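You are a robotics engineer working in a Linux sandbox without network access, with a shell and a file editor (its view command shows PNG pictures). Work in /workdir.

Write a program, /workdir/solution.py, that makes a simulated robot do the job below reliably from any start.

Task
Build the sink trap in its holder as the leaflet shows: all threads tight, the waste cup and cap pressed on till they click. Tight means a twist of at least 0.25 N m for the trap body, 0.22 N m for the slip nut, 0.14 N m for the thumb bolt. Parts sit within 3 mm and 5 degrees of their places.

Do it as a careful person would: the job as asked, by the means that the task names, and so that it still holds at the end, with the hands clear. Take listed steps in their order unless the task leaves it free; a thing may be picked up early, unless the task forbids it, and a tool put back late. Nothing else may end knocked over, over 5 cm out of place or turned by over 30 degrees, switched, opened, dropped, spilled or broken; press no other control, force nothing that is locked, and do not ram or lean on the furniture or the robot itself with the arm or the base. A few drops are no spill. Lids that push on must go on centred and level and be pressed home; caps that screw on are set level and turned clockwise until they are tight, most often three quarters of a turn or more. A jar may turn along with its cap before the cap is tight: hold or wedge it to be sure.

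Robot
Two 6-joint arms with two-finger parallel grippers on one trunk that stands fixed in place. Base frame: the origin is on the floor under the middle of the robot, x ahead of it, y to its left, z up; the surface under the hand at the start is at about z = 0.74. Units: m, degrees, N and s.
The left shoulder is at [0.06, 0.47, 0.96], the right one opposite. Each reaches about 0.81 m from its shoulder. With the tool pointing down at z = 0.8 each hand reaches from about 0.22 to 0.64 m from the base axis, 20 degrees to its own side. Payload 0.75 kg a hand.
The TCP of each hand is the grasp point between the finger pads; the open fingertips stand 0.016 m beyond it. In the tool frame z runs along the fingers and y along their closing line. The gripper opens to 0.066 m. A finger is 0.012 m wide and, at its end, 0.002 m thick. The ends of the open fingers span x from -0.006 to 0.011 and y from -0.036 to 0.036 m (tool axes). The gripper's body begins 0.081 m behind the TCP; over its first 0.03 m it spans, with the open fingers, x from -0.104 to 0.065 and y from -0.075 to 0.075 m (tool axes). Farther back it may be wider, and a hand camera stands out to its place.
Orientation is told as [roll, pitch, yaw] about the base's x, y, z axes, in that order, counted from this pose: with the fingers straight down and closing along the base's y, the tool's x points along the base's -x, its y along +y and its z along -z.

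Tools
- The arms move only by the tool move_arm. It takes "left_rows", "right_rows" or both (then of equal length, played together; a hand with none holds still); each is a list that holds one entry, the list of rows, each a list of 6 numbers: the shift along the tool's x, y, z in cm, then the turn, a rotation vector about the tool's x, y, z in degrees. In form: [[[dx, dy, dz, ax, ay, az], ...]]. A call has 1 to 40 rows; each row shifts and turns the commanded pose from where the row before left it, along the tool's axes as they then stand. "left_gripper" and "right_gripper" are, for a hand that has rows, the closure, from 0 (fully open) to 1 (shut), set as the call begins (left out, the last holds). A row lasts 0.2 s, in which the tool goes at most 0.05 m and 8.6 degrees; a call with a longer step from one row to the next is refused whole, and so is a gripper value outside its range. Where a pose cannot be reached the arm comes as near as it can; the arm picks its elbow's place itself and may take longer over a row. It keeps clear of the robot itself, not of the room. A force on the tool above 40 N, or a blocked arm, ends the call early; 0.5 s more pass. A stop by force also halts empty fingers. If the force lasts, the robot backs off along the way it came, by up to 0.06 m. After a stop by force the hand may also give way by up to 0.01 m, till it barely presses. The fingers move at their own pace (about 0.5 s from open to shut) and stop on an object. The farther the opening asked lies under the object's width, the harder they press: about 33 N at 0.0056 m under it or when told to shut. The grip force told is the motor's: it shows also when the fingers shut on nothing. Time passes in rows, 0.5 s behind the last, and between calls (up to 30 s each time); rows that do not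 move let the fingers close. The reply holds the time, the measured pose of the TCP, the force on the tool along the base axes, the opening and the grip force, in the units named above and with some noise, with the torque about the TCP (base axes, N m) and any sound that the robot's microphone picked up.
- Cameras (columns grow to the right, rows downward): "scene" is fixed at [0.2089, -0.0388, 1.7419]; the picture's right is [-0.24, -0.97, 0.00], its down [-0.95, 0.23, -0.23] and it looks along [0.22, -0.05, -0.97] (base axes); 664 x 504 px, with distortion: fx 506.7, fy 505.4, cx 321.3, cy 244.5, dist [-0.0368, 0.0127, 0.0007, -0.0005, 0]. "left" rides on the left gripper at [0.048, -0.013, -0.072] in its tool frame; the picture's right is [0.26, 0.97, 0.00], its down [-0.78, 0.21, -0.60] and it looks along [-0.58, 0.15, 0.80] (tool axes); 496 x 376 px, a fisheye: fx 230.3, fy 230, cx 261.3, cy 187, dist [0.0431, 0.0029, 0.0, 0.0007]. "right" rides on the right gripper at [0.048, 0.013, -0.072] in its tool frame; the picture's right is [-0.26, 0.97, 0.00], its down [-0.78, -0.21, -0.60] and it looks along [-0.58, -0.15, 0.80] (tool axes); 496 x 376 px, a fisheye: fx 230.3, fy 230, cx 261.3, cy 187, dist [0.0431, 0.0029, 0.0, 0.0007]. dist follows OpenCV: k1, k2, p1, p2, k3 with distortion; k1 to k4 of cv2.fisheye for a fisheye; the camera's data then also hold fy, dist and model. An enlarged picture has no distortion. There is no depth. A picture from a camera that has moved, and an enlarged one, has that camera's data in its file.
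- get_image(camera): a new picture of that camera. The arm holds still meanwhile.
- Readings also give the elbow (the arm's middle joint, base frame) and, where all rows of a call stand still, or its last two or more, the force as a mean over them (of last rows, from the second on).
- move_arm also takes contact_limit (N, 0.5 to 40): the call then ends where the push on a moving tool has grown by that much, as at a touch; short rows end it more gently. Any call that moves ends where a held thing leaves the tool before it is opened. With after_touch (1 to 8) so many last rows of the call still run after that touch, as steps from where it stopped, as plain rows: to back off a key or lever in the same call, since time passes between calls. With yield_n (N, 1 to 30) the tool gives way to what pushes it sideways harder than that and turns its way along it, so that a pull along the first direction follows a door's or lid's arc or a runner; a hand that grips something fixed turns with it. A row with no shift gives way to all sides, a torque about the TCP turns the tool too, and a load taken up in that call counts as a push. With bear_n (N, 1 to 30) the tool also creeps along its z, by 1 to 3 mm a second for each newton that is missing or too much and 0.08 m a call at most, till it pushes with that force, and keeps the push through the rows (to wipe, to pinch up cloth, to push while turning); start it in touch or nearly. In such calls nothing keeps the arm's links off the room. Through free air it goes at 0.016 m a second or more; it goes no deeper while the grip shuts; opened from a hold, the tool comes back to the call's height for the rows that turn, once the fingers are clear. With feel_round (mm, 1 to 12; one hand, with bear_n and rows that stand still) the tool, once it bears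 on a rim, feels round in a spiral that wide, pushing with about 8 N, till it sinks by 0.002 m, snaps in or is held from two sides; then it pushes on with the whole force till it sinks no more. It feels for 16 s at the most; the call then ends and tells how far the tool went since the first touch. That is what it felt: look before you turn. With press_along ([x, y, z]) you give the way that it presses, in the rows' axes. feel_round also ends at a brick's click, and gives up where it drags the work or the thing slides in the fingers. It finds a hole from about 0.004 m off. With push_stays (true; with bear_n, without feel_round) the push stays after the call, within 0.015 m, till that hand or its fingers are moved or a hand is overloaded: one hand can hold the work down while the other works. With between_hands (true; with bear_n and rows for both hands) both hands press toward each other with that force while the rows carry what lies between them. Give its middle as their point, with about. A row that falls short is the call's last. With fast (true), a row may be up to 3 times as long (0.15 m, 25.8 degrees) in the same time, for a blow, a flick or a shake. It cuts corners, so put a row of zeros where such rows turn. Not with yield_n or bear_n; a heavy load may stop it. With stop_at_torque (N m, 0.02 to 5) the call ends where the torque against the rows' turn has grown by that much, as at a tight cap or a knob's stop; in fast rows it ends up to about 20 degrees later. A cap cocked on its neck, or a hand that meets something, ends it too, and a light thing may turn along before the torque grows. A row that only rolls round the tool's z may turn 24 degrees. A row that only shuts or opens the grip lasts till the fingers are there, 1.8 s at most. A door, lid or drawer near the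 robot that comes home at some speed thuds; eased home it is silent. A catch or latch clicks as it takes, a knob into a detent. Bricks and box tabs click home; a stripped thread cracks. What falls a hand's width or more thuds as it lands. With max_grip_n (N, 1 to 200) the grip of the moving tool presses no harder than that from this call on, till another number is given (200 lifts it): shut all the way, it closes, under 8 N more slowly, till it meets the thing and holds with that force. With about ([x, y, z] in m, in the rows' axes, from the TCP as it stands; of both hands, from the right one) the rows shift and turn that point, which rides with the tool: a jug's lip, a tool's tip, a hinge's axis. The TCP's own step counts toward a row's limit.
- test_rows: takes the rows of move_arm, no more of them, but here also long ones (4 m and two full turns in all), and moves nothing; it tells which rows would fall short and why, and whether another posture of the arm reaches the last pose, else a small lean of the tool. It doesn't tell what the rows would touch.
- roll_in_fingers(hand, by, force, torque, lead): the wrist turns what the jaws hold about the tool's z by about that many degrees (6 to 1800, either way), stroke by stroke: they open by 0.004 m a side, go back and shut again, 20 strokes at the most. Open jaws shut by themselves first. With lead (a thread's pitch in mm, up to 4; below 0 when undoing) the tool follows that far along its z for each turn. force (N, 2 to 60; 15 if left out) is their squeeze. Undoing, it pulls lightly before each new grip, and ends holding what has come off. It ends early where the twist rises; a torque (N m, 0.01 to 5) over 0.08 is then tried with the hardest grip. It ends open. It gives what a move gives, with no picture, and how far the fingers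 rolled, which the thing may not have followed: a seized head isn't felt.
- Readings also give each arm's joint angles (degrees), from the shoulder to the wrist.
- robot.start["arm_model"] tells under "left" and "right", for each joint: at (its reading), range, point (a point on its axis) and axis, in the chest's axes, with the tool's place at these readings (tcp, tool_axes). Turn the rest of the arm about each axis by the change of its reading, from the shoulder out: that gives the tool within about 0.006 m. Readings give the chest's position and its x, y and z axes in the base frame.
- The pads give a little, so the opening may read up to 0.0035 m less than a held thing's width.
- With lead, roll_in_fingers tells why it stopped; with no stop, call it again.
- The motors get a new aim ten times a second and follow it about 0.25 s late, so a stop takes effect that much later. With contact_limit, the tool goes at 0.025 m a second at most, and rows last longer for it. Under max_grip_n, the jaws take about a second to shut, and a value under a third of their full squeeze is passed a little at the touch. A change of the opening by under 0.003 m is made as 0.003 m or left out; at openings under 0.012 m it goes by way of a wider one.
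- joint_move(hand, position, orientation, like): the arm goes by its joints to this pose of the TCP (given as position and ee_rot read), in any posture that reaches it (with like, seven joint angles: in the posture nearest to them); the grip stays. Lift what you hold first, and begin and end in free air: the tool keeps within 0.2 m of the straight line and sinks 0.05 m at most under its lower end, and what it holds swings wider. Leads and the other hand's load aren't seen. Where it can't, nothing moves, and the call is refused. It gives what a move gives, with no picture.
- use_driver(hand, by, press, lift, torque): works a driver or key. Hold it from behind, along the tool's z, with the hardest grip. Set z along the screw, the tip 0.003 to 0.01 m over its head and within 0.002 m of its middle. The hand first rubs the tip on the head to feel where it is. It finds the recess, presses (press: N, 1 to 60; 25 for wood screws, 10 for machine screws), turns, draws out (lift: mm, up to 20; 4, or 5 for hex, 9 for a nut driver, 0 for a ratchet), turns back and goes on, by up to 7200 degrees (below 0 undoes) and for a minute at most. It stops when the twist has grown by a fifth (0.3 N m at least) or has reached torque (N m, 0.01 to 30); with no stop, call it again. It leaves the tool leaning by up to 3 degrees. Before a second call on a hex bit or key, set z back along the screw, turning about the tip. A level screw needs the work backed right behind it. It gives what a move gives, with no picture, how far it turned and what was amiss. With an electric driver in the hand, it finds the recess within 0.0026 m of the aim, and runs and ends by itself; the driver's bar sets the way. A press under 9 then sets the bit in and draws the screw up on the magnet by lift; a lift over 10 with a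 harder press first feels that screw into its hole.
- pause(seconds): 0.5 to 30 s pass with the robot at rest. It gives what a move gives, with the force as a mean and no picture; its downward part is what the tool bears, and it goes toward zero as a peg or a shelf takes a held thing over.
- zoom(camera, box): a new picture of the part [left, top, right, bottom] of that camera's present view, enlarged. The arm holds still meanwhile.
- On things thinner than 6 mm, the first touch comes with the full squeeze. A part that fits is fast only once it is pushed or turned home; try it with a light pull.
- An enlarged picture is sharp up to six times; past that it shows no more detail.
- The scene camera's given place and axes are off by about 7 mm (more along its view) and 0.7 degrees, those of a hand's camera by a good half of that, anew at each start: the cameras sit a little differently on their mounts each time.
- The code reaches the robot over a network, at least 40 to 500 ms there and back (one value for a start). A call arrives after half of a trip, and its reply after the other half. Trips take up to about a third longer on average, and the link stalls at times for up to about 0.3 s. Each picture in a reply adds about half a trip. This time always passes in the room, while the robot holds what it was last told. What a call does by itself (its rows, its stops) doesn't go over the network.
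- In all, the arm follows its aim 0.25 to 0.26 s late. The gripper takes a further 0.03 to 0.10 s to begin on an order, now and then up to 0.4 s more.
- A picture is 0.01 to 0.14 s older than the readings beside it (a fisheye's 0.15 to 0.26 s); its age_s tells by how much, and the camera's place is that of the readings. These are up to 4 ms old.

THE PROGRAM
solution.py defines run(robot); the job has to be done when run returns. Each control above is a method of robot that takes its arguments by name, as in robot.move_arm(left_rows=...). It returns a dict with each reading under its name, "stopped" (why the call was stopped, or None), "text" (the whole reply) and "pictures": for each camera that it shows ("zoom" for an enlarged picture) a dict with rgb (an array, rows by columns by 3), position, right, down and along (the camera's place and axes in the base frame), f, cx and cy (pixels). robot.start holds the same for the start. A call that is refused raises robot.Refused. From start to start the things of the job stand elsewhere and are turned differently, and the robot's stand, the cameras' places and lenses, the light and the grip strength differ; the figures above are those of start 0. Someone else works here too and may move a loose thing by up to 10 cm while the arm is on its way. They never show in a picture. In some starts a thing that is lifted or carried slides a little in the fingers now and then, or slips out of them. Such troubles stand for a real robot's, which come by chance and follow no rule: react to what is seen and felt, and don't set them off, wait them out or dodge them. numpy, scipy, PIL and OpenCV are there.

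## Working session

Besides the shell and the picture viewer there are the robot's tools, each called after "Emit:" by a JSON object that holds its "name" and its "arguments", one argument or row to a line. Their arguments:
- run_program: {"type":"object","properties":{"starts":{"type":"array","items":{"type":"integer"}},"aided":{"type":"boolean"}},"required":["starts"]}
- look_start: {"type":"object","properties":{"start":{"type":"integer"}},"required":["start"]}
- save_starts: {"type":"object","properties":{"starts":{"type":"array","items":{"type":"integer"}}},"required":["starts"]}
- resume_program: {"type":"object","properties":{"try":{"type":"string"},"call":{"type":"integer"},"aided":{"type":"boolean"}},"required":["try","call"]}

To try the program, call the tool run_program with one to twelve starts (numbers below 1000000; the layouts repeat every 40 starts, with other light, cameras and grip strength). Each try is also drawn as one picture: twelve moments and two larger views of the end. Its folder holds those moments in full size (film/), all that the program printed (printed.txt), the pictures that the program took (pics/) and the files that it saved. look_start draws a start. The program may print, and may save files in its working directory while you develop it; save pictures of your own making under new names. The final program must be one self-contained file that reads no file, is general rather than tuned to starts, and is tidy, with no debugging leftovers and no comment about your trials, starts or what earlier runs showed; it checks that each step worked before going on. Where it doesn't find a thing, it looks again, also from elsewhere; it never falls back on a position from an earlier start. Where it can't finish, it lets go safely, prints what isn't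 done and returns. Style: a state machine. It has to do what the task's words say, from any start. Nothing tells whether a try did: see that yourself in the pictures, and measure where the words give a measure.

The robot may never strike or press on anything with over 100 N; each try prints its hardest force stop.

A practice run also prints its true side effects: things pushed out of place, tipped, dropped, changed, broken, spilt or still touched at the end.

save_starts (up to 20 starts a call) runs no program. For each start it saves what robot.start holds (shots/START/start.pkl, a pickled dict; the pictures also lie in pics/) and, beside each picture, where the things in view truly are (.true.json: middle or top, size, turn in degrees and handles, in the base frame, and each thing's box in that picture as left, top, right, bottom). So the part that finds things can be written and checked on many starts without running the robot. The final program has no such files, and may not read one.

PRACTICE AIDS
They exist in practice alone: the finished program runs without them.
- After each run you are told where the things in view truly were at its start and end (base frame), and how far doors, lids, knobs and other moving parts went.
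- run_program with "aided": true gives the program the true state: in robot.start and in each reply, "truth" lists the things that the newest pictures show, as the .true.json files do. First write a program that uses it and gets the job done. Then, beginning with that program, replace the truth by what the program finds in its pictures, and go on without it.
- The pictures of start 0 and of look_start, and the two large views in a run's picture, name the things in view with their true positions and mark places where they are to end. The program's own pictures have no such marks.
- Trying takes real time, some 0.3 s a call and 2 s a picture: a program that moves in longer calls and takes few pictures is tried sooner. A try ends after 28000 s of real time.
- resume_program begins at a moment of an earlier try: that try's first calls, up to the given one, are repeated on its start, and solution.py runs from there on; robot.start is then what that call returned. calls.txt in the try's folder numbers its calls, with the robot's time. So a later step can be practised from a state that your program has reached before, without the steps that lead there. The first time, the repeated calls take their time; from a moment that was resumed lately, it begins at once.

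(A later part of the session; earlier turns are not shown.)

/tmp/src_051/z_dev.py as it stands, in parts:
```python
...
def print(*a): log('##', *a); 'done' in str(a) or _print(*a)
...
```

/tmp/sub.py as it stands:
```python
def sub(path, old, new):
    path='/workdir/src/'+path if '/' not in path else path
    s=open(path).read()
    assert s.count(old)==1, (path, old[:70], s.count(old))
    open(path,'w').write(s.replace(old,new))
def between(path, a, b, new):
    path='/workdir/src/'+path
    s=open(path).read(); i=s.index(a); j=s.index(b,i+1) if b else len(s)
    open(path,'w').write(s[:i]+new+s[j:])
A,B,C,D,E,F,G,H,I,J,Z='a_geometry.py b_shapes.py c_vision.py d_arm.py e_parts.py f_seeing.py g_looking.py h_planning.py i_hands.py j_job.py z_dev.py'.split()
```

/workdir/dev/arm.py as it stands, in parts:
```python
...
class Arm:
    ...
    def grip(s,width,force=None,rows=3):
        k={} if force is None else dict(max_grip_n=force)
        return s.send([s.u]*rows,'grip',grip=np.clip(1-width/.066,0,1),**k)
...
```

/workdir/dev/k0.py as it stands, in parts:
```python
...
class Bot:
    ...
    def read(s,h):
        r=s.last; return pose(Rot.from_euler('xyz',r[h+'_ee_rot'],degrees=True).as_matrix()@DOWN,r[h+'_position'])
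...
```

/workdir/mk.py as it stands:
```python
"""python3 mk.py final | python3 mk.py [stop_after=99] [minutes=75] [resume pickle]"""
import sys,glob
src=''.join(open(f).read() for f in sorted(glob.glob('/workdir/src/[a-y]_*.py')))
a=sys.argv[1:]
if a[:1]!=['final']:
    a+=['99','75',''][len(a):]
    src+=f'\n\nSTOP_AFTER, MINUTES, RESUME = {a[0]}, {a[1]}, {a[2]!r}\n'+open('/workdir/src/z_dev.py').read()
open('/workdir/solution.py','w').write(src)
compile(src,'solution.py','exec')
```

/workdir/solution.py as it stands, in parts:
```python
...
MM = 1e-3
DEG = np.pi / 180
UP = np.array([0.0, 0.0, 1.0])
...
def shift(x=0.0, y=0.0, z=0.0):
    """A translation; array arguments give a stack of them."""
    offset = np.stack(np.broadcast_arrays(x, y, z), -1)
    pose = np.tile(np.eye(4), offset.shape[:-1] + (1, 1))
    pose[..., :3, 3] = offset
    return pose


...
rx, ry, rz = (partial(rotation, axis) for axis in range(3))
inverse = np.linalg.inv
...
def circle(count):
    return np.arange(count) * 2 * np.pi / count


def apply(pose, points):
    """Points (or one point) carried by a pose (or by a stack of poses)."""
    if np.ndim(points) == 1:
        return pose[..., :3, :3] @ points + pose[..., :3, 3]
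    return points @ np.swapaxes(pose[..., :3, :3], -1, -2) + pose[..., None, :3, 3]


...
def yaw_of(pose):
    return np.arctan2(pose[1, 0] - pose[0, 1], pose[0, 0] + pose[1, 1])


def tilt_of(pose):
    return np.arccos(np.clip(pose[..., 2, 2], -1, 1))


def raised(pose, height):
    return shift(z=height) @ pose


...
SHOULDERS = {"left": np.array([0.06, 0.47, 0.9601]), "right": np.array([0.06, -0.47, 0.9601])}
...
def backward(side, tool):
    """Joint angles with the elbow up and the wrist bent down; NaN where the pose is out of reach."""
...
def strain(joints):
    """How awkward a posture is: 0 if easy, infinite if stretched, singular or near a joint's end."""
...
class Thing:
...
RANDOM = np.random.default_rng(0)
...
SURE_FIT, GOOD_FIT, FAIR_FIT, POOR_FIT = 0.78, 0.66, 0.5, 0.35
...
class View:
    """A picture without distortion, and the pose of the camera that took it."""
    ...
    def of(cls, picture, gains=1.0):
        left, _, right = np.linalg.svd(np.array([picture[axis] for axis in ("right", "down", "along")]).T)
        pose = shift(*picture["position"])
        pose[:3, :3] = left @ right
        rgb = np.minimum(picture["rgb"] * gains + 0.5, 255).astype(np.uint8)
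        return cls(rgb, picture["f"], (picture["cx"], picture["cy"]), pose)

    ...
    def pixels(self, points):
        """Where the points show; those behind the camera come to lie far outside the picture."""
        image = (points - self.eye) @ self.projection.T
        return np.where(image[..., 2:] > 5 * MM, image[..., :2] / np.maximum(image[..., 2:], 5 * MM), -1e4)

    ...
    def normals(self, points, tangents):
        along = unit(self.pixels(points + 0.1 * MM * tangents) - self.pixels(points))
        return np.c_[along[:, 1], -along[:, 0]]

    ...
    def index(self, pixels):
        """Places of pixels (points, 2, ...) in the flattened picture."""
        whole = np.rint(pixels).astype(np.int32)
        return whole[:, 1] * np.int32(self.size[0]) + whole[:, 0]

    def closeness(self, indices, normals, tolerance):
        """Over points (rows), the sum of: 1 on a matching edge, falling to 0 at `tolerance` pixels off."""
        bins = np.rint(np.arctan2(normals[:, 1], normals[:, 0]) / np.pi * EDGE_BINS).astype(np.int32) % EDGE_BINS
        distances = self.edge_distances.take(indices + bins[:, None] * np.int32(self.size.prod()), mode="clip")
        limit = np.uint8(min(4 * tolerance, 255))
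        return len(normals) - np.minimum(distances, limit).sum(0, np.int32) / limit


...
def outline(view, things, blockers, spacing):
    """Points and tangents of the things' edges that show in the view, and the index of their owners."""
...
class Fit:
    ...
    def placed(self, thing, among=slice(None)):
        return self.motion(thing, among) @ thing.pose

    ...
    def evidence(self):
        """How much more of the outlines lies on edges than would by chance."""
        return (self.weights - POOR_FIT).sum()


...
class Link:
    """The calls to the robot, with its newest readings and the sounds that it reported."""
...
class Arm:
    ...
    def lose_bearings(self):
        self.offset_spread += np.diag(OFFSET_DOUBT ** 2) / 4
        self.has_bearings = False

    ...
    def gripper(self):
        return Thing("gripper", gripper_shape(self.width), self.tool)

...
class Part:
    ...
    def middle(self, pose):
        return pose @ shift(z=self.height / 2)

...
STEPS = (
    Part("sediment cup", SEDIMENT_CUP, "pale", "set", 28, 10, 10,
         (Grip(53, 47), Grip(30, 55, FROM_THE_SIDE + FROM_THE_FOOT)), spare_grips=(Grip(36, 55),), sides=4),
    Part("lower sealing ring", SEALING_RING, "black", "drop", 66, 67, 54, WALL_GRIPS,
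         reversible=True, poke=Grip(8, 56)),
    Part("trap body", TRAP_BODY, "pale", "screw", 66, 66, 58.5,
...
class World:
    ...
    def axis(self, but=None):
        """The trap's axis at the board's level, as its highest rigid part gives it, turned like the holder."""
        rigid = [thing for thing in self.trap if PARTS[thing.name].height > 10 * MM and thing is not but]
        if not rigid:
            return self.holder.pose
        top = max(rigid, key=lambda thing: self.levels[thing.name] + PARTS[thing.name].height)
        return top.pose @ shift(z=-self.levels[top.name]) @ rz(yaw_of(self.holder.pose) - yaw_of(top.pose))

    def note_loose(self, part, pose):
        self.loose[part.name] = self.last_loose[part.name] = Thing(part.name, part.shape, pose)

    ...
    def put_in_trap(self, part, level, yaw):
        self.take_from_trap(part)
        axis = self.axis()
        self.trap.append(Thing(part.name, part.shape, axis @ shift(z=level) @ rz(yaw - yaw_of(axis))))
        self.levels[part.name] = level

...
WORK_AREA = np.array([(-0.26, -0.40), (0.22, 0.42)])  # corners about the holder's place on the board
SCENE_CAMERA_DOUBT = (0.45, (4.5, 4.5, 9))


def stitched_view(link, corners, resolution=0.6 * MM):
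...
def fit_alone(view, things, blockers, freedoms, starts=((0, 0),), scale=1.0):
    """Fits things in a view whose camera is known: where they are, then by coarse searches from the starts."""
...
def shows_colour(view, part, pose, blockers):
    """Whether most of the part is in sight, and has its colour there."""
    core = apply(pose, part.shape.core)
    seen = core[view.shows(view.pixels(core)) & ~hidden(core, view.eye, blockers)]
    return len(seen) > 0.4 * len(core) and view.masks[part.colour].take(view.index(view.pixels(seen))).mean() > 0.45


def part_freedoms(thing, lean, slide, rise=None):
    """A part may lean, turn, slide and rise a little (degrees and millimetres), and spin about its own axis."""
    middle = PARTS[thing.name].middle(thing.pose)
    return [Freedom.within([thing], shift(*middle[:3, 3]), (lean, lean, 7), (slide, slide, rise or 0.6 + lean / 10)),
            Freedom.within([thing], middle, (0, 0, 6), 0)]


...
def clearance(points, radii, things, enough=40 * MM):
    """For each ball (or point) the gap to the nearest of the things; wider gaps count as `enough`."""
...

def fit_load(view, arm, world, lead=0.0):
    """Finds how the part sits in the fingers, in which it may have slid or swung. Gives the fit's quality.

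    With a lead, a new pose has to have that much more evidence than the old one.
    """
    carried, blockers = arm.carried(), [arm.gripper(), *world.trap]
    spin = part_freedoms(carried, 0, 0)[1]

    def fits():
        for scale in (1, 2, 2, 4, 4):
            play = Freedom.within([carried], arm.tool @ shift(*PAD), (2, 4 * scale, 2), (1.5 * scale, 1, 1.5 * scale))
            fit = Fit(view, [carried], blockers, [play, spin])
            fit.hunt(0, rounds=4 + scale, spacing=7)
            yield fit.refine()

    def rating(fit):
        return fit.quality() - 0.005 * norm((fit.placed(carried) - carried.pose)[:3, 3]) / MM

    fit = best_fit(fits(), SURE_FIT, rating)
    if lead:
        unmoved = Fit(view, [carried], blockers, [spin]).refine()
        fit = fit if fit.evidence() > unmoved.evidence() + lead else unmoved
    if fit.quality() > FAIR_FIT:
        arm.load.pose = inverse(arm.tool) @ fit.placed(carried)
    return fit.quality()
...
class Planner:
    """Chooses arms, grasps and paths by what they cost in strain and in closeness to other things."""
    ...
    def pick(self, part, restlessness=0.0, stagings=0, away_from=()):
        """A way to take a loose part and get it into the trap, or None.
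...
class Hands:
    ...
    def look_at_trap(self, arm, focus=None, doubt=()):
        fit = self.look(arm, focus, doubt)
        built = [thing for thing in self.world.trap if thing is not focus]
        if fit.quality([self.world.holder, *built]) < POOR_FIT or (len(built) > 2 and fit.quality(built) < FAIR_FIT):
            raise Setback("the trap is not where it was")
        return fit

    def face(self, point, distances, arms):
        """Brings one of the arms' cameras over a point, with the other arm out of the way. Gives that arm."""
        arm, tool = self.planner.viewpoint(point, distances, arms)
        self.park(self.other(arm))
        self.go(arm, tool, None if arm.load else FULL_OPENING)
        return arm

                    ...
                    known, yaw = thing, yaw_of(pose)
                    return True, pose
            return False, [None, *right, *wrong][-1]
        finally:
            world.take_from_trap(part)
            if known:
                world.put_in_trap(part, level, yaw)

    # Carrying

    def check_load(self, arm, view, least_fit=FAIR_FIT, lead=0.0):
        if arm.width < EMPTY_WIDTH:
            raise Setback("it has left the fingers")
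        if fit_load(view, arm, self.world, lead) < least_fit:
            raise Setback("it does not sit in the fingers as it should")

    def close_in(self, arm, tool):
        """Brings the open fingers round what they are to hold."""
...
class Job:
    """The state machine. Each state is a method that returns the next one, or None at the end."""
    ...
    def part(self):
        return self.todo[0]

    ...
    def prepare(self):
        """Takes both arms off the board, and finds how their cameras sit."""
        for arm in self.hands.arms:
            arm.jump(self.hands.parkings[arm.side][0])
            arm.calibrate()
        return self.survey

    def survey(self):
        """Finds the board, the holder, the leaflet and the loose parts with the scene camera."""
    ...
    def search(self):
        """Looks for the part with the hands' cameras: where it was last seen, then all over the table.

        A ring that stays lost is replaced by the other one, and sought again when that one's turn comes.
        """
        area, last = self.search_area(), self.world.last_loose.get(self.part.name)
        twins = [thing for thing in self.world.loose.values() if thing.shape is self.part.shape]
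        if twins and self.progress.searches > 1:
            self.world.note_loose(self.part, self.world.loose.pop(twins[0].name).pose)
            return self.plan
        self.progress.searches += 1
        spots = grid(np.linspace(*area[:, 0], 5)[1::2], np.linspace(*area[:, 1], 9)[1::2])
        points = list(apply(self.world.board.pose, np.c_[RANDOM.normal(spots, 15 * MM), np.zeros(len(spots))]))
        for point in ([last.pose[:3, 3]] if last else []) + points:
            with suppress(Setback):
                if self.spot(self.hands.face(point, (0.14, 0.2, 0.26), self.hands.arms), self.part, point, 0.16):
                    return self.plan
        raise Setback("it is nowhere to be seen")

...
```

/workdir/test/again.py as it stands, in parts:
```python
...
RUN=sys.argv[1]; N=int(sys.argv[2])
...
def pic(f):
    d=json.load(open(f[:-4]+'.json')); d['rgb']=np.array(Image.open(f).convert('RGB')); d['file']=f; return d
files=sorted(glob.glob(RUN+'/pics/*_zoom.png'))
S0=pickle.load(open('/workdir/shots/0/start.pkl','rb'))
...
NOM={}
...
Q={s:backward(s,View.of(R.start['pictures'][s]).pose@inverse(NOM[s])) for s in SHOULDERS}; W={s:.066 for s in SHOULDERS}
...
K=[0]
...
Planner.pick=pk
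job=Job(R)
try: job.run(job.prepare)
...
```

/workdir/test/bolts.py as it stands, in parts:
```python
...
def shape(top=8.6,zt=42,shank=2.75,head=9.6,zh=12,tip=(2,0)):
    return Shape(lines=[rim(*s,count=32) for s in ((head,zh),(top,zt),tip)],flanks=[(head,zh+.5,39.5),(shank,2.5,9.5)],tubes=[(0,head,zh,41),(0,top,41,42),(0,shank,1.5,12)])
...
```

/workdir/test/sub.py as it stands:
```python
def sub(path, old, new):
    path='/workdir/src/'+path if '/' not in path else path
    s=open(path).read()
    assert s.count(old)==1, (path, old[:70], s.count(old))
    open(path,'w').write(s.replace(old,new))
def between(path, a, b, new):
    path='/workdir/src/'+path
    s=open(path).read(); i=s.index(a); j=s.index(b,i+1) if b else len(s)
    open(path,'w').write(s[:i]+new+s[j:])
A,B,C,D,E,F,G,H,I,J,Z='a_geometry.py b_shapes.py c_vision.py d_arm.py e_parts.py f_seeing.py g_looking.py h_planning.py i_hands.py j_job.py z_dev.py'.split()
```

View /tmp/m.png

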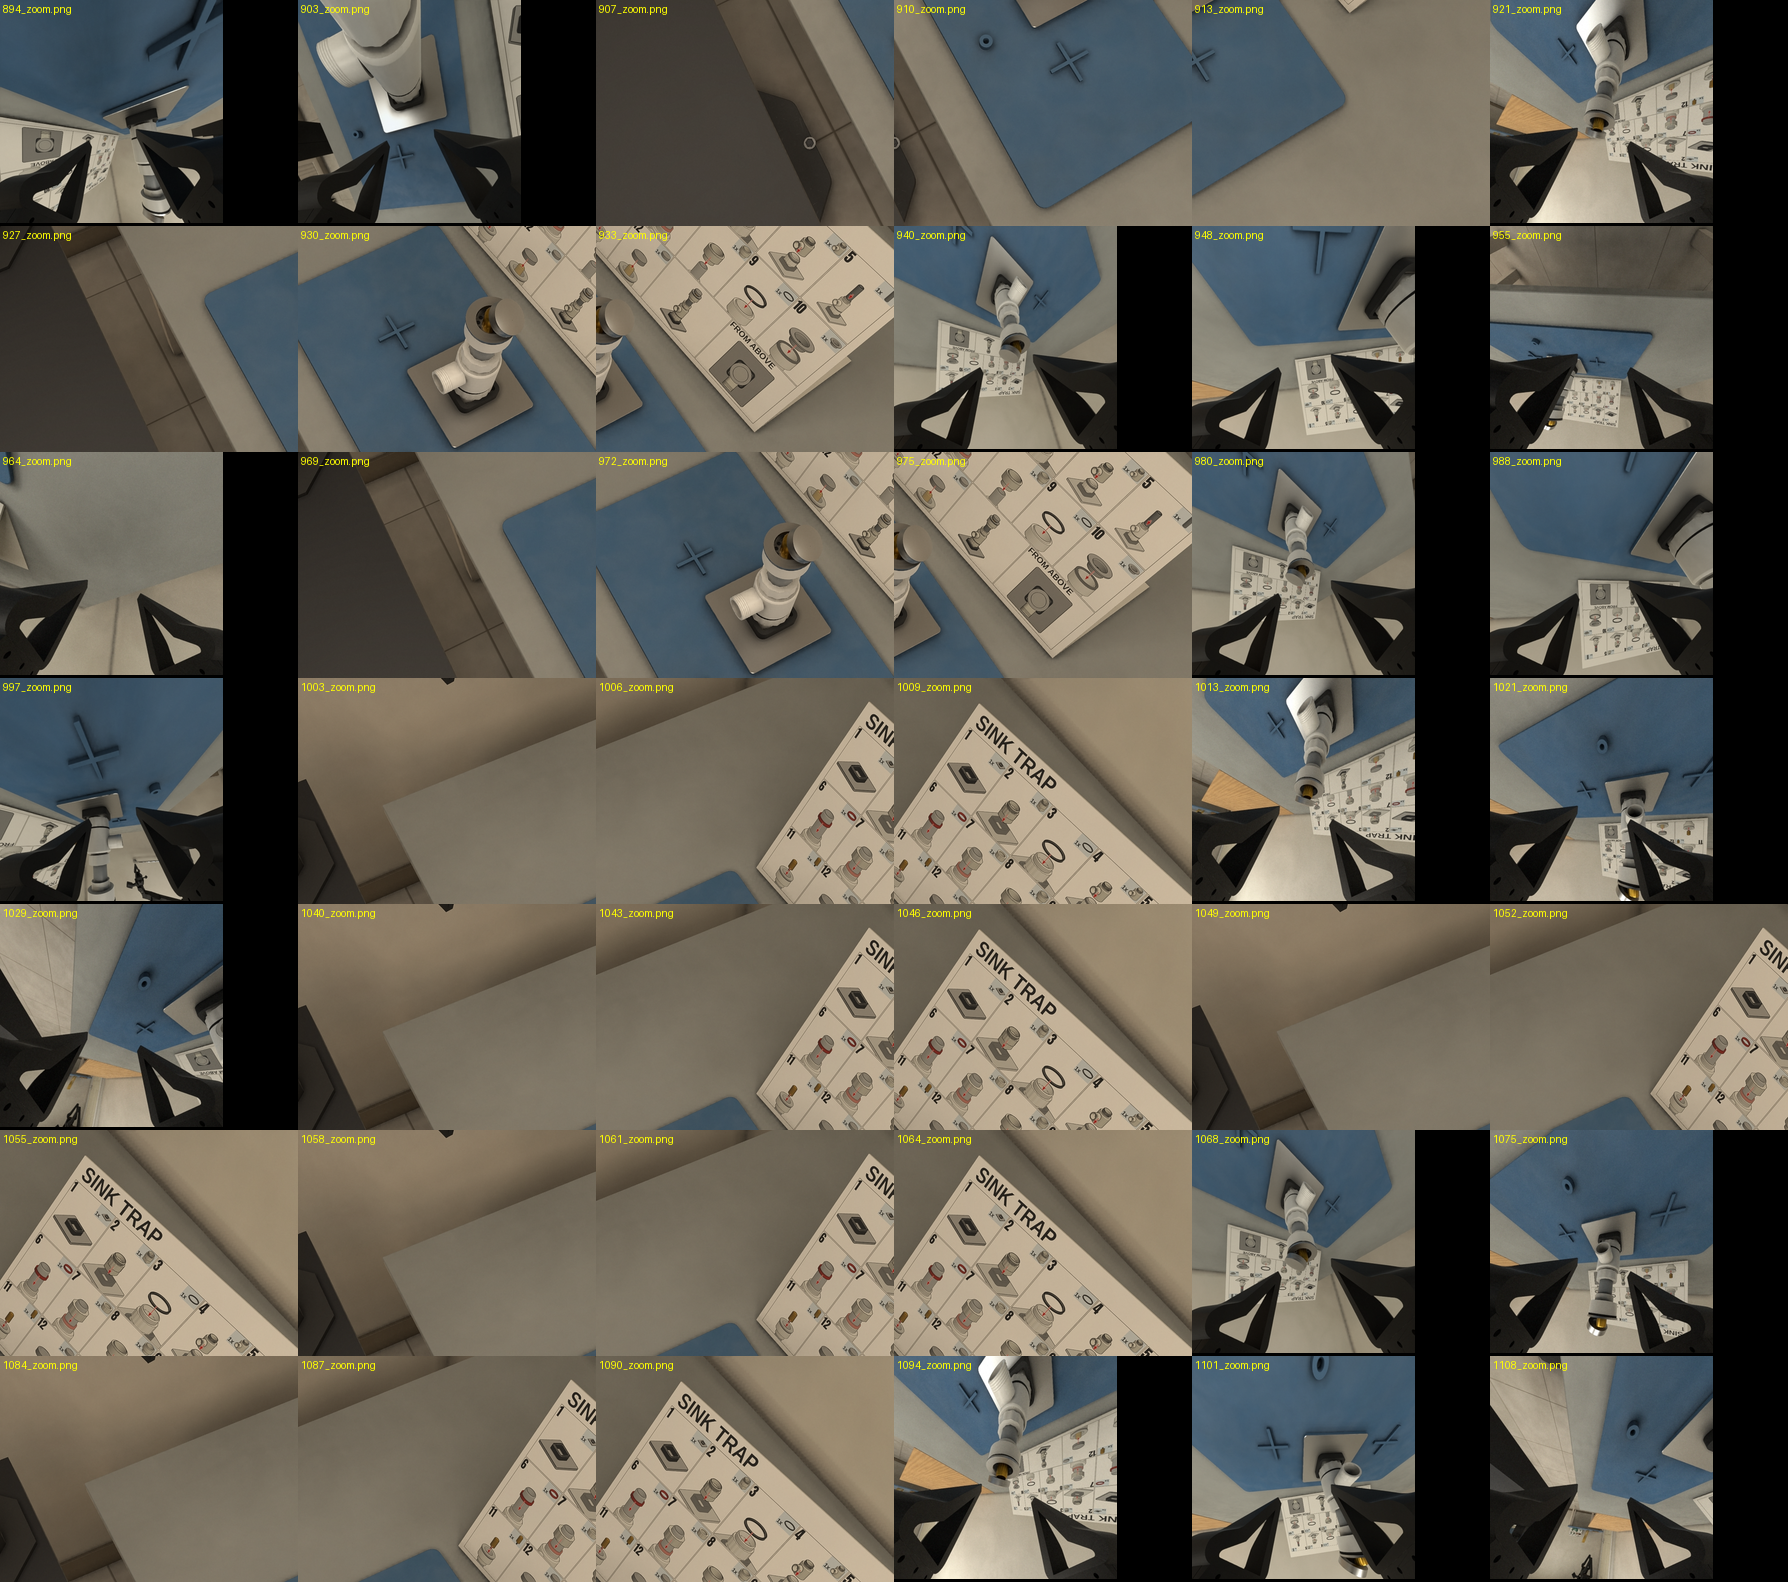

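View /workdir/runs/052_start349/film.png

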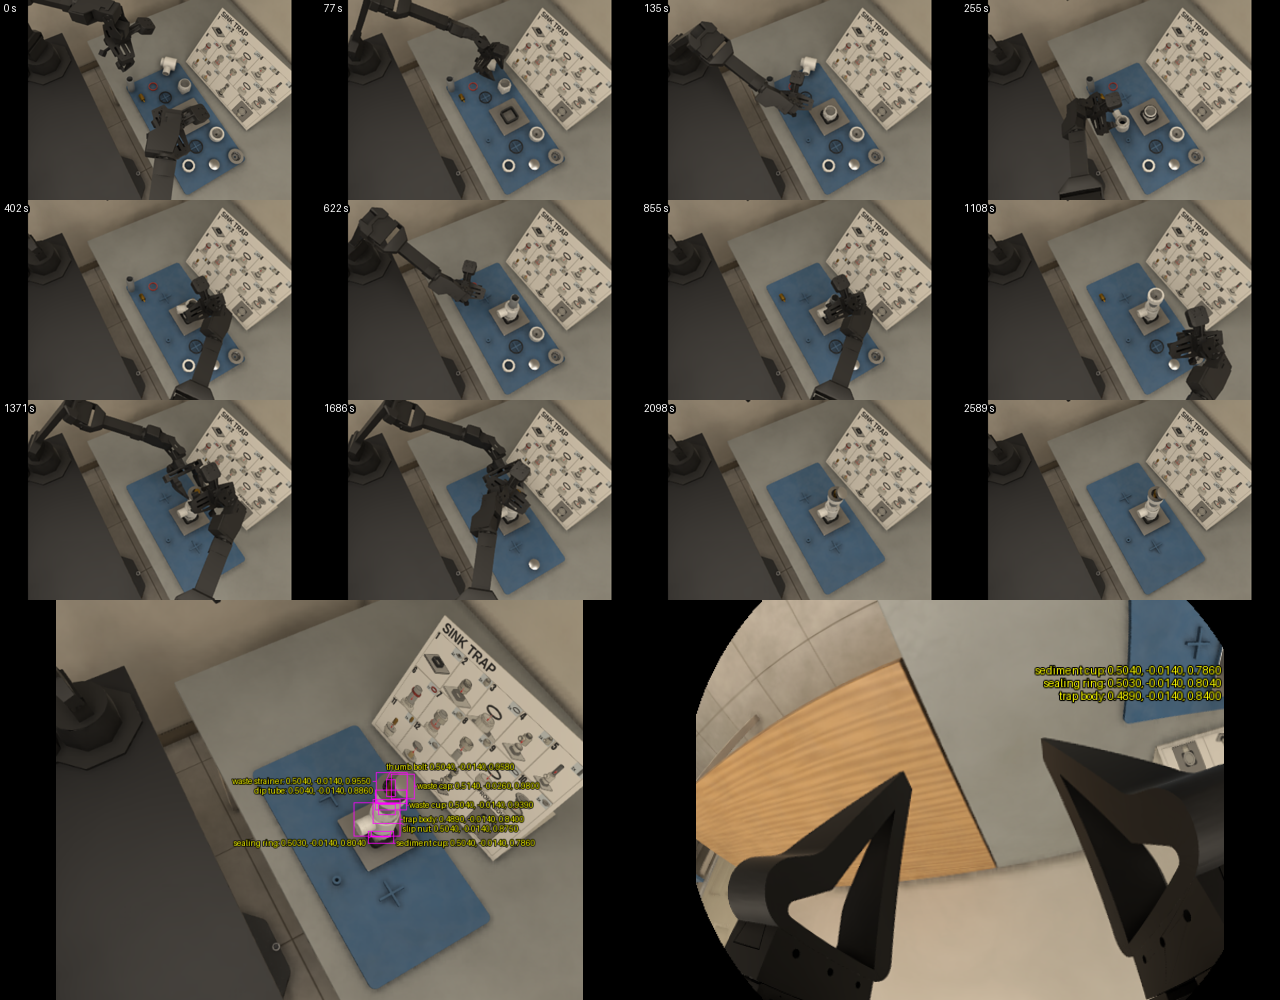

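```bash
cd /workdir; cat src/c_vision.py; sed -n 1,40p runs/052_start336/calls.txt | cut -c1-150
```

```text
# ------------------------------------------------------------------------------------------ vision

RANDOM = np.random.default_rng(0)
EDGE_BINS = 8
SURE_FIT, GOOD_FIT, FAIR_FIT, POOR_FIT = 0.78, 0.66, 0.5, 0.35


def white_balance(rgb):
    """The gains that turn the prevailing colour of a picture grey."""
    light = np.log(cv2.GaussianBlur(rgb, (0, 0), 1.0) + 6.0).reshape(-1, 3)
    return np.exp(np.median(light.mean(1, keepdims=True) - light, 0))


class View:
    """A picture without distortion, and the pose of the camera that took it."""

    def __init__(self, rgb, focal, centre, pose):
        self.rgb = np.ascontiguousarray(rgb)
        self.focal, self.centre, self.pose = focal, np.array(centre, float), pose
        self.size = np.array(self.rgb.shape[1::-1])

    @classmethod
    def of(cls, picture, gains=1.0):
        left, _, right = np.linalg.svd(np.array([picture[axis] for axis in ("right", "down", "along")]).T)
        pose = shift(*picture["position"])
        pose[:3, :3] = left @ right
        rgb = np.minimum(picture["rgb"] * gains + 0.5, 255).astype(np.uint8)
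        return cls(rgb, picture["f"], (picture["cx"], picture["cy"]), pose)

    @property
    def eye(self):
        return self.pose[:3, 3]

    @property
    def projection(self):
        """Turns a direction in the base frame into homogeneous pixels."""
        lens = np.array([[self.focal, 0, self.centre[0]], [0, self.focal, self.centre[1]], [0, 0, 1]])
        return lens @ self.pose[:3, :3].T

    def pixels(self, points):
        """Where the points show; those behind the camera come to lie far outside the picture."""
        image = (points - self.eye) @ self.projection.T
        return np.where(image[..., 2:] > 5 * MM, image[..., :2] / np.maximum(image[..., 2:], 5 * MM), -1e4)

    def shows(self, pixels, border=5):
        return ((pixels > border) & (pixels < self.size - border)).all(-1)

    def on_level(self, pixels, z):
        rays = np.c_[pixels, np.ones(len(pixels))] @ inverse(self.projection).T
        return self.eye + rays * (z - self.eye[2]) / rays[:, 2:]

    def normals(self, points, tangents):
        along = unit(self.pixels(points + 0.1 * MM * tangents) - self.pixels(points))
        return np.c_[along[:, 1], -along[:, 0]]

    def motion(self, points, pivot):
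        """How the points move in the picture for each component of a twist about the pivot."""
        axes = self.pose[:3, :3].T
        local = (points - self.eye) @ axes.T
        depth = np.maximum(local[:, 2, None, None], 5 * MM)
        slide = self.focal * (axes[:2] - local[:, :2, None] / depth * axes[2]) / depth
        return np.concatenate([np.cross((points - pivot)[:, None], slide), slide], 2)

    @cached_property
    def colours(self):
        return self.rgb.astype(np.float32)

    def profiles(self, pixels, normals, offsets):
        """The colours along short lines across an edge, averaged along it."""
        lines = pixels[:, None] + offsets[:, None] * normals[:, None]
        along = normals[:, None, ::-1] * (-1, 1)
        return sum(cv2.remap(self.colours, (lines + step * along).astype(np.float32), None, cv2.INTER_CUBIC,
                             borderMode=cv2.BORDER_REPLICATE) for step in range(-2, 3)) / 5

    def edges_near(self, pixels, normals, reach):
        """Offsets and strengths of the four clearest edges within `reach` pixels along each normal."""
        offsets = np.arange(-reach - 1, reach + 1.01, 0.5)
        profiles = self.profiles(pixels, normals, offsets)
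        slope = norm(profiles[:, 3:] - profiles[:, :-3]) / 1.5
        before, here, after = slope[:, :-2], slope[:, 1:-1], slope[:, 2:]
        strength = np.where((here > before) & (here >= after), here, 0)
        place = offsets[1:-4] + 0.75 + 0.25 * (before - after) / np.minimum(before - 2 * here + after, -1e-6)
        best = np.argsort(-strength, 1)[:, :4]
        return np.take_along_axis(place, best, 1), np.take_along_axis(strength, best, 1)

    @cached_property
    def grain(self):
        """The strength of the edges that noise alone makes."""
        angles = circle(300)
        spots = RANDOM.uniform(0.2, 0.8, (300, 2)) * self.size
        return 1.5 * np.percentile(self.edges_near(spots, np.c_[np.cos(angles), np.sin(angles)], 3)[1][:, 0], 25)

    @cached_property
    def masks(self):
        """Which pixels may show a thing of each colour."""
        red, green, blue = np.log(cv2.GaussianBlur(self.colours, (0, 0), 1.0).transpose(2, 0, 1) + 6)
        bright = np.maximum(np.maximum(red, green), blue)
        masks = {"blue": blue - red > 0.36, "red": red - green > 0.55,
                 "gold": (green - blue > 0.42) & (red - green < 0.55),
                 "black": bright < np.percentile(bright[::8, ::8], 80) - 0.75}
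        masks["pale"] = ~(masks["blue"] | masks["red"] | masks["gold"])
        return masks

    @cached_property
    def edge_map(self):
        """The edge pixels, and the direction across the edge at every pixel."""
        smooth = cv2.GaussianBlur(self.colours, (0, 0), 1.0)
        dx, dy = cv2.Sobel(smooth, cv2.CV_32F, 1, 0), cv2.Sobel(smooth, cv2.CV_32F, 0, 1)
        xx, yy, xy = (np.einsum("ijk,ijk->ij", a, b) for a, b in ((dx, dx), (dy, dy), (dx, dy)))
        angle, strength = np.arctan2(2 * xy, xx - yy) / 2, np.sqrt(xx + yy)
        slopes = [(strength * component(angle)).astype(np.int16) for component in (np.cos, np.sin)]
        return cv2.Canny(*slopes, 20, 36, L2gradient=True) > 0, angle

    @cached_property
    def edge_distances(self):
        """For each of a few directions, how far every pixel is from an edge that runs that way."""
        edges, angle = self.edge_map
        maps = []
        for direction in circle(EDGE_BINS) / 2:
            free = np.ones(edges.shape, np.uint8)
            free[edges] = abs(np.cos(angle[edges] - direction)) < 0.94
            maps.append(np.minimum(cv2.distanceTransform(free, cv2.DIST_L2, 3) * 4, 255).astype(np.uint8))
        return np.array(maps)

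    def index(self, pixels):
        """Places of pixels (points, 2, ...) in the flattened picture."""
        whole = np.rint(pixels).astype(np.int32)
        return whole[:, 1] * np.int32(self.size[0]) + whole[:, 0]

    def closeness(self, indices, normals, tolerance):
        """Over points (rows), the sum of: 1 on a matching edge, falling to 0 at `tolerance` pixels off."""
        bins = np.rint(np.arctan2(normals[:, 1], normals[:, 0]) / np.pi * EDGE_BINS).astype(np.int32) % EDGE_BINS
        distances = self.edge_distances.take(indices + bins[:, None] * np.int32(self.size.prod()), mode="clip")
        limit = np.uint8(min(4 * tolerance, 255))
        return len(normals) - np.minimum(distances, limit).sum(0, np.int32) / limit


def hidden(points, eye, things):
    mask = np.zeros(len(points), bool)
    for thing in things:
        back = inverse(thing.pose)
        mask[~mask] = thing.shape.hides(apply(back, points[~mask]), apply(back, eye))
    return mask


def outline(view, things, blockers, spacing):
    """Points and tangents of the things' edges that show in the view, and the index of their owners."""
    found = []
    for index, thing in enumerate(things):
        points, tangents, labels = thing.shape.edges(apply(inverse(thing.pose), view.eye))
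        points = apply(thing.pose, points)
        pixels = view.pixels(points)
        keep = np.flatnonzero(view.shows(pixels))
        cells = (pixels[keep] // spacing).astype(int) @ (1, 1000) + labels[keep] * 1000 ** 2
        keep = keep[np.unique(cells, return_index=True)[1]]
        found.append((points[keep], tangents[keep] @ thing.pose[:3, :3].T, np.full(len(keep), index)))
    points, tangents, owners = (np.concatenate(column) for column in zip(*found))
    keep = ~hidden(points, view.eye, [*things, *blockers])
    return points[keep], tangents[keep], owners[keep]


@dataclass
class Freedom:
    """A way in which some things may be off together: by the twist root @ (unit normal) about the pivot."""
    things: list
    pivot: np.ndarray
    root: np.ndarray

    @classmethod
    def within(cls, things, frame, degrees, millimetres):
        """Standard deviations about and along the axes of a frame."""
        sigmas = np.r_[np.broadcast_to(degrees, 3) * DEG, np.broadcast_to(millimetres, 3) * MM]
        return cls(things, frame[:3, 3], np.kron(np.eye(2), frame[:3, :3]) * sigmas)


class Fit:
    """Lays the outlines of things on the edges of a view, moving them within their freedoms.

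    Earlier freedoms carry the later ones along. The things keep their poses; see `placed`.
    """

    def __init__(self, view, things, blockers, freedoms):
        self.view, self.things, self.blockers, self.freedoms = view, things, blockers, freedoms
        self.state = np.zeros((len(freedoms), 6))
        self.spread = np.eye(self.state.size)
        self.owners, self.weights = np.zeros(0, int), np.zeros(0)

    def motion(self, thing, among=slice(None)):
        motion = np.eye(4)
        for freedom, state in list(zip(self.freedoms, self.state))[among][::-1]:
            if thing in freedom.things:
                motion = twisted(motion, freedom.root @ state, freedom.pivot)
        return motion

    def placed(self, thing, among=slice(None)):
        return self.motion(thing, among) @ thing.pose

    def sample(self, spacing):
        """Picks the edge points that show at present; they are kept in their owners' own frames."""
        things, blockers = ([Thing(t.name, t.shape, self.placed(t)) for t in group]
                            for group in (self.things, self.blockers))
        points, tangents, self.owners = outline(self.view, things, blockers, spacing)
        back = inverse(np.array([thing.pose for thing in things]))[self.owners]
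        self.samples = back @ np.stack([np.c_[points, np.ones(len(points))], np.c_[tangents, 0 * self.owners]], 2)

    def project(self):
        """Pixels and normals of the samples, and how they move with the state of each freedom."""
        poses = np.array([self.placed(thing) for thing in self.things])
        points, tangents = (poses[self.owners, :3] @ self.samples).transpose(2, 0, 1)
        motions = []
        for k, freedom in enumerate(self.freedoms):
            pivot = apply(self.motion(freedom.things[0], slice(k + 1)), freedom.pivot)
            moved = np.array([thing in freedom.things for thing in self.things])[self.owners]
            motions.append(self.view.motion(points, pivot) @ freedom.root * moved[:, None, None])
        return self.view.pixels(points), self.view.normals(points, tangents), motions

    def hunt(self, k, rounds=7, spacing=11, scale=1.0):
        """A coarse random search over one freedom that narrows round by round."""
        for step in range(rounds):
            if step % 3 == 0:
                self.sample(spacing)
            pixels, normals, motions = self.project()
            moved = np.flatnonzero(motions[k].any((1, 2)))
            if len(moved) < 4 or scale * np.percentile(norm(motions[k][moved]), 90) < 1:
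                return
            trials = RANDOM.standard_normal((1200, 6), np.float32) * np.float32(scale) * self.freedoms[k].root.any(0)
            trials[0] = 0
            motion = motions[k][moved].astype(np.float32)
            tolerance = max(2.5, 0.5 * scale * np.median(norm(motion)))
            spots = pixels[moved, :, None].astype(np.float32) + motion @ trials.T
            score = self.view.closeness(self.view.index(spots), normals[moved], tolerance)
            self.state[k] += trials[np.argsort(norm(self.state[k] + trials) ** 2 / 2 - score)[:8]].mean(0)
            scale *= 0.65

    def refine(self, blur=1):
        """Least squares on the nearby edges, each weighted by how clear and how near it is."""
        self.sample(4 * blur)
        self.weights = np.zeros(len(self.owners))
        if not len(self.owners):
            return self
        for reach, sigma in blur * np.array([(5, 2.0), (3, 1.0), (3, 0.6)]):
            pixels, normals, motions = self.project()
            slopes = np.einsum("nk,nkj->nj", normals, np.concatenate(motions, 2))
            offsets, strength = self.view.edges_near(pixels, normals, reach)
            clear = np.maximum(strength - self.view.grain, 0) / (strength + 3)
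            step, gain = np.zeros(self.state.size), 1 / (6 * sigma ** 2)
            for _ in range(6):
                match = clear * np.exp(-((offsets - (slopes @ step)[:, None]) / sigma) ** 2 / 2)
                match /= match.sum(1, keepdims=True) + 0.1
                self.weights = match.sum(1)
                self.spread = inverse(gain * (slopes.T * self.weights) @ slopes + np.eye(len(step)))
                step = self.spread @ (gain * slopes.T @ (match * offsets).sum(1) - self.state.ravel())
            self.state += step.reshape(-1, 6)
        return self

    def quality(self, things=None):
        """The share of the (given) things' outlines that lies on edges; 0 if hardly any is in view."""
        chosen = np.array([things is None or thing in things for thing in self.things])[self.owners]
        return self.weights[chosen].sum() / max(chosen.sum(), 20)

    def weakest(self):
        """The same share for the direction that matches least; it is low if only straight lines happen to fit."""
        normals = self.project()[1]
        matched = (normals.T * self.weights) @ normals
        return np.linalg.eigvals(np.linalg.solve(normals.T @ normals + np.eye(2), matched)).real.min()

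    def evidence(self):
        """How much more of the outlines lies on edges than would by chance."""
        return (self.weights - POOR_FIT).sum()


def finger_mount(view, mount, width):
    """The hand camera's true pose in the tool frame, from the fingers' straight edges; None if unseen."""
    lines = [((-0.86, 0, 16), (-24.5, 6.56, -48), np.linspace(0.04, 0.6, 16), -1),
             ((8, 3.04, 16), (14.3, 13.36, -12), np.linspace(0.06, 0.8, 12), 1),
             ((8, 0, 16), (-0.86, 0, 16), np.linspace(0.25, 0.75, 3), -1)]
    points, tangents = [], []
    for side in (1, -1):
        for start, end, along, bright_side in lines:
            start, end = (np.array([start, end]) * MM + (0, width / 2, 0)) * (1, side, 1)
            points += list(start + np.outer(along, end - start))
            tangents += [unit(end - start) * side * bright_side] * len(along)
    points, tangents = np.array(points), np.array(tangents)
    prior = np.diag(1 / np.r_[[0.3 * DEG] * 3, [4 * MM] * 3] ** 2)
    view.pose, total = mount, np.zeros(6)
    for reach in (40, 25, 15, 8, 4, 3):
        normals, offsets = view.normals(points, tangents), np.arange(-reach - 2, reach + 2.01, 0.25)
        light = np.log(np.maximum(view.profiles(view.pixels(points), normals, offsets).max(2), 0) + 30)
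        rise = light[:, 12:] - light[:, :-12]
        found, seen = offsets[6:-6][rise.argmax(1)], rise.max(1) > 0.2
        slopes, step = -np.einsum("nk,nkj->nj", normals, view.motion(points, view.eye)), np.zeros(6)
        for _ in range(8):
            weighted = slopes.T * seen / (1 + ((found - slopes @ step) * 5 / reach) ** 2)
            step = np.linalg.solve(weighted @ slopes + prior, weighted @ found - prior @ total)
        view.pose, total = twisted(view.pose, step), total + step
    return view.pose if np.mean(seen & (abs(found) < 1)) > 0.7 else None
1 2.4 s joint_move
2 2.5 s zoom
3 4.5 s joint_move
4 4.6 s zoom
5 6.6 s move_arm
6 8.4 s move_arm
7 8.6 s zoom
8 8.9 s zoom
9 9.2 s zoom
10 9.5 s zoom
11 9.8 s zoom
12 10.1 s zoom
13 10.4 s zoom
14 10.7 s zoom
15 11.0 s zoom
16 11.3 s zoom
17 11.6 s zoom
18 11.9 s zoom
19 47.2 s move_arm
20 47.4 s zoom
21 53.6 s move_arm
22 59.5 s move_arm
23 59.6 s zoom
24 65.7 s move_arm
25 71.0 s move_arm
26 71.1 s zoom
27 74.8 s move_arm
28 74.9 s zoom
29 77.8 s move_arm
30 79.4 s move_arm
31 80.9 s move_arm
32 84.5 s move_arm
33 85.8 s move_arm
34 88.2 s move_arm
35 88.3 s zoom
36 93.2 s move_arm
37 94.1 s joint_move
38 95.3 s move_arm
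39 98.2 s move_arm
40 104.1 s move_arm
```

```bash
cd /workdir; cat > /tmp/ed.py <<'EOF'
exec(open('test/sub.py').read())
sub(F,'''SCENE_CAMERA_DOUBT = (0.45, (4.5, 4.5, 9))
''','''SCENE_CAMERA_DOUBT = (0.45, (4.5, 4.5, 9))
PERCHES = ((2, 0), (4, 14), (9, 0), (9, 20), (15, 18), (15, 36))  # mm off the trap's axis, and degrees of lean
''')
sub(F,'''def fit_load(view''','''def perches(world, part):
    """Poses in which a part that falls askew would first touch the trap or the empty holder."""
    spins = circle(16)[:16 // part.sides] if part.sides else [0.0]
    poses = np.array([rz(way) @ shift(x=aside * MM) @ ry(lean * DEG) @ rz(spin - way) @ shift(z=-part.height / 2)
                      for way, (aside, lean), spin in product(circle(10), PERCHES, spins)])
    poses = world.axis() @ shift(z=(part.mouth + 20) * MM + part.height / 2) @ poses
    for _ in range(8):
        poses = raised(poses, -clearance(apply(poses, part.shape.skin), 0, [world.holder, *world.trap]).min(1))
    return poses


def find_perched(view, world, part, blockers):
    """The quality and the pose of the best fit of a part that lies askew on the trap or the empty holder."""
    standing = [world.holder, *world.trap]
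    blockers, found = [*blockers, *standing], [(0.0, 0.0, None)]

    def likeness(thing):
        points, tangents, _ = outline(view, [thing], blockers, 6)
        places = view.index(view.pixels(points))[:, None]
        return view.closeness(places, view.normals(points, tangents), 9)[0] - 0.4 * len(points)

    for thing in sorted((Thing(part.name, part.shape, pose) for pose in perches(world, part)), key=likeness)[-12:]:
        fit = fit_alone(view, [thing], blockers, part_freedoms(thing, 7, 3, 2), starts=[(0, 0)] * 2)
        pose = fit.placed(thing)
        gap = clearance(apply(pose, part.shape.skin), 0, standing).min()
        if abs(gap) < 3 * MM and shows_colour(view, part, pose, blockers):
            found.append((fit.evidence(), fit.quality(), pose))
    return max(found, key=itemgetter(0))[1:]


def fit_load(view''')
sub(I,'''    # Carrying
''','''    def finds_perched(self, part):
        """Whether one of three looks shows a lost part to lie askew on the trap. It is then noted as loose."""
        for _ in range(3):
            point = apply(self.world.axis(), (part.mouth * MM + part.height / 2) * UP) + RANDOM.normal(0, 12 * MM, 3)
            arm = self.face(point, (0.08, 0.1, 0.13), self.arms)
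            quality, pose = find_perched(self.look_at_trap(arm).view, self.world, part, [arm.gripper()])
            if quality > GOOD_FIT:
                self.world.note_loose(part, pose)
                return True
        return False

    # Carrying
''')
sub(J,'''"""Looks for the part with the hands' cameras: where it was last seen, then all over the table.''','''"""Looks for the part with the hands' cameras: on the trap, where it was last seen, then all over the table.''')
sub(J,'''        self.progress.searches += 1
''','''        self.progress.searches += 1
        with suppress(Setback):
            if self.progress.searches % 2 and self.hands.finds_perched(self.part):
                return self.plan
''')
EOF
python3 /tmp/ed.py; python3 mk.py final; cp solution.py /tmp/sol_try.py; cp /tmp/solution_051.py solution.py
cat > test/perch.py <<'EOF'
"""perch.py RUN PARTINDEX [truth x y z] pics..."""
import sys,time,os
RUN_,IDX,TRUTH,PICS=sys.argv[1],int(sys.argv[2]),eval(sys.argv[3]),sys.argv[4:]
sys.argv=['',RUN_,'60']
src=open('test/again.py').read().split('job=Job(R)')[0]
exec(src)
look=_look; Planner.pick=_pick
job=Job(R); job.prepare(); job.survey(); w=job.world; part=STEPS[IDX]
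for p in STEPS[:IDX]:
    w.loose.pop(p.name,None); w.put_in_trap(p,p.seat*MM,yaw_of(w.holder.pose)+(np.pi if p.sides==1 else 0))
w.loose.pop(part.name,None)
for n in PICS:
    f=f'{RUN_}/pics/{n}_zoom.png'; p=pic(f); v=View.of(p)
    side=os.environ.get('SIDE') or min(SHOULDERS,key=lambda s:np.nan_to_num(strain(backward(s,v.pose@inverse(NOM[s]))),nan=1e9,posinf=1e9))
    best=None
    for arm in job.hands.arms:
        v=View.of(p,job.link.gains[arm.side]); q=backward(arm.side,v.pose@inverse(NOM[arm.side]))
        if not np.isfinite(q).all(): continue
        for a in job.hands.arms: Q[a.side]=job.hands.parkings[a.side][0]
        Q[arm.side]=q; W[arm.side]=.0659; arm.lose_bearings()
        files[K[0]:]=[f]; N=10**6
        Link.zoom=lambda s,c,b:View.of(p,s.gains[c])
        try: fit=job.hands.look_at_trap(arm)
        except Setback as e: continue
        if best is None or fit.quality()>best[0].quality(): best=(fit,arm,arm.gripper())
    if not best: print(n,'no look'); continue
    fit,arm,g=best; t=time.time(); quality,pose=find_perched(fit.view,w,part,[g])
    if pose is None: print(n,'none',f'{time.time()-t:.1f}s'); continue
    m=(part.middle(pose)[:3,3]-w.holder.pose[:3,3])*1e3
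    pk=None
    if quality>GOOD_FIT:
        w.note_loose(part,pose); pk=job.planner.pick(part); del w.loose[part.name]
    print(n,arm.side,f'look {fit.quality():.2f} q {quality:.2f} mid',m,'truth',TRUTH,f'tilt {tilt_of(pose)/DEG:.0f} yaw {yaw_of(pose)/DEG:.0f} {time.time()-t:.1f}s',pk and (pk.arm.side,pk.grip.height,pk.rest is not None),flush=True)
    im=fit.view.rgb.copy(); P,_,o=outline(fit.view,[Thing(part.name,part.shape,pose)],[g,w.holder,*w.trap],4)
    for u in fit.view.pixels(P): cv2.circle(im,tuple(int(round(x*16)) for x in u),12,(0,255,0),-1,cv2.LINE_AA,4)
    c=fit.view.pixels(part.middle(pose)[:3,3]); cv2.imwrite(f'/tmp/p{IDX}_{n}.png',cv2.resize(cv2.getRectSubPix(im,(200,200),tuple(map(float,c))),None,fx=2,fy=2)[...,::-1])
EOF
export SOL=/tmp/sol_try.py OMP_NUM_THREADS=1; nproc; rm -f /tmp/p[0-9]*_*.png
ls runs/052_start349/pics/ | grep png | sort -V | sed -n '/^914_/,/^1030_/p' | tr '\n' ' ' | sed 's/_zoom.png//g'; echo
(timeout 70 python3 test/perch.py runs/052_start336 0 "(4,6,49)" 066 069 072 > /tmp/o1 2>&1 &
timeout 70 python3 test/perch.py runs/052_start349 10 "(10,-12,232)" 921 940 980 1013 1021 > /tmp/o2 2>&1 & wait); tail -8 /tmp/o1 /tmp/o2
```

```text
1

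Traceback (most recent call last):
  File "/tmp/ed.py", line 6, in <module>
    sub(F,'''def fit_load(view''','''def perches(world, part):
    ~~~^^^^^^^^^^^^^^^^^^^^^^^^^^^^^^^^^^^^^^^^^^^^^^^^^^^^^^^
        """Poses in which a part that falls askew would first touch the trap or the empty holder."""
        ^^^^^^^^^^^^^^^^^^^^^^^^^^^^^^^^^^^^^^^^^^^^^^^^^^^^^^^^^^^^^^^^^^^^^^^^^^^^^^^^^^^^^^^^^^^^
    ...<27 lines>...
    
    
    def fit_load(view''')
    ^^^^^^^^^^^^^^^^^^^^^
  File "<string>", line 4, in sub
AssertionError: ('/workdir/src/f_seeing.py', 'def fit_load(view', 0)
tail: option used in invalid context -- 8
```

```bash
cd /workdir; cp /tmp/src_051/f_seeing.py src/f_seeing.py; diff -rq src /tmp/src_051; sed -i "s/sub(F,'''def fit_load(view/sub(G,'''def fit_load(view/" /tmp/ed.py; python3 /tmp/ed.py && python3 mk.py final; cp solution.py /tmp/sol_try.py; cp /tmp/solution_051.py solution.py
export SOL=/tmp/sol_try.py OMP_NUM_THREADS=1
time timeout 60 python3 test/perch.py runs/052_start336 0 "(4,6,49)" 066 069 072 2>&1 | tail -n 6
time timeout 60 python3 test/perch.py runs/052_start349 10 "(10,-12,232)" 921 940 980 1013 1021 2>&1 | tail -n 8; ls runs/052_start349/pics/ | grep png | sort -V | sed -n '/^913_/,/^1029_/p' | tr '\n' ' ' | sed 's/_zoom.png//g'
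```

```text
  cal left True [ 0.1  0.  -0.2] [-0.7  2.  -1.6]
004_zoom.png right off [ 2.9  0.  -3.7]
  cal right True [-0. -0.  0.] [-2.3  3.1 -4.2]
066 right look 0.80 q 0.54 mid [-15.8  -0.3  56.7] truth (4, 6, 49) tilt 23 yaw 15 1.7s None
069 right look 0.80 q 0.57 mid [ 2.8 -0.4 49.4] truth (4, 6, 49) tilt 23 yaw 20 1.7s None
072 right look 0.80 q 0.58 mid [ 1.8  5.  50.4] truth (4, 6, 49) tilt 10 yaw 7 1.8s None
  cal left True [-0.1 -0.  -0.3] [ 1.7 -2.8 -2.7]
005_zoom.png right off [ 2.1  1.4 -3.1]
  cal right True [ 0.   0.  -0.1] [ 1.6  0.4 -0.4]
921 left look 0.82 q 0.61 mid [ -3.1  20.5 231.9] truth (10, -12, 232) tilt 39 yaw 0 1.3s None
940 right look 0.82 q 0.88 mid [ 10.6 -10.  231.5] truth (10, -12, 232) tilt 30 yaw -4 1.2s ('right', 9.2, False)
980 right look 0.83 q 0.87 mid [ 10.5 -10.2 231.3] truth (10, -12, 232) tilt 30 yaw -3 1.2s ('right', 9.2, False)
1013 left look 0.83 q 0.62 mid [ -3.9  16.8 232.1] truth (10, -12, 232) tilt 40 yaw 0 1.3s None
1021 left look 0.85 q 0.86 mid [  5.3 -11.  233.7] truth (10, -12, 232) tilt 32 yaw 2 1.2s ('right', 9.2, False)
913 915 918 921 924 926 927 928 929 930 931 932 933 934 936 940 942 945 948 951 953 955 958 960 964 966 968 969 970 971 972 973 974 975 976 978 980 982 985 988 991 994 997 999 1001 1003 1004 1005 1006 1007 1008 1009 1010 1011 1013 1015 1018 1021 1024 1027 1029 real	0m33.202s
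user	0m32.558s
sys	0m0.634s

real	0m36.375s
user	0m35.918s
sys	0m0.404s
```

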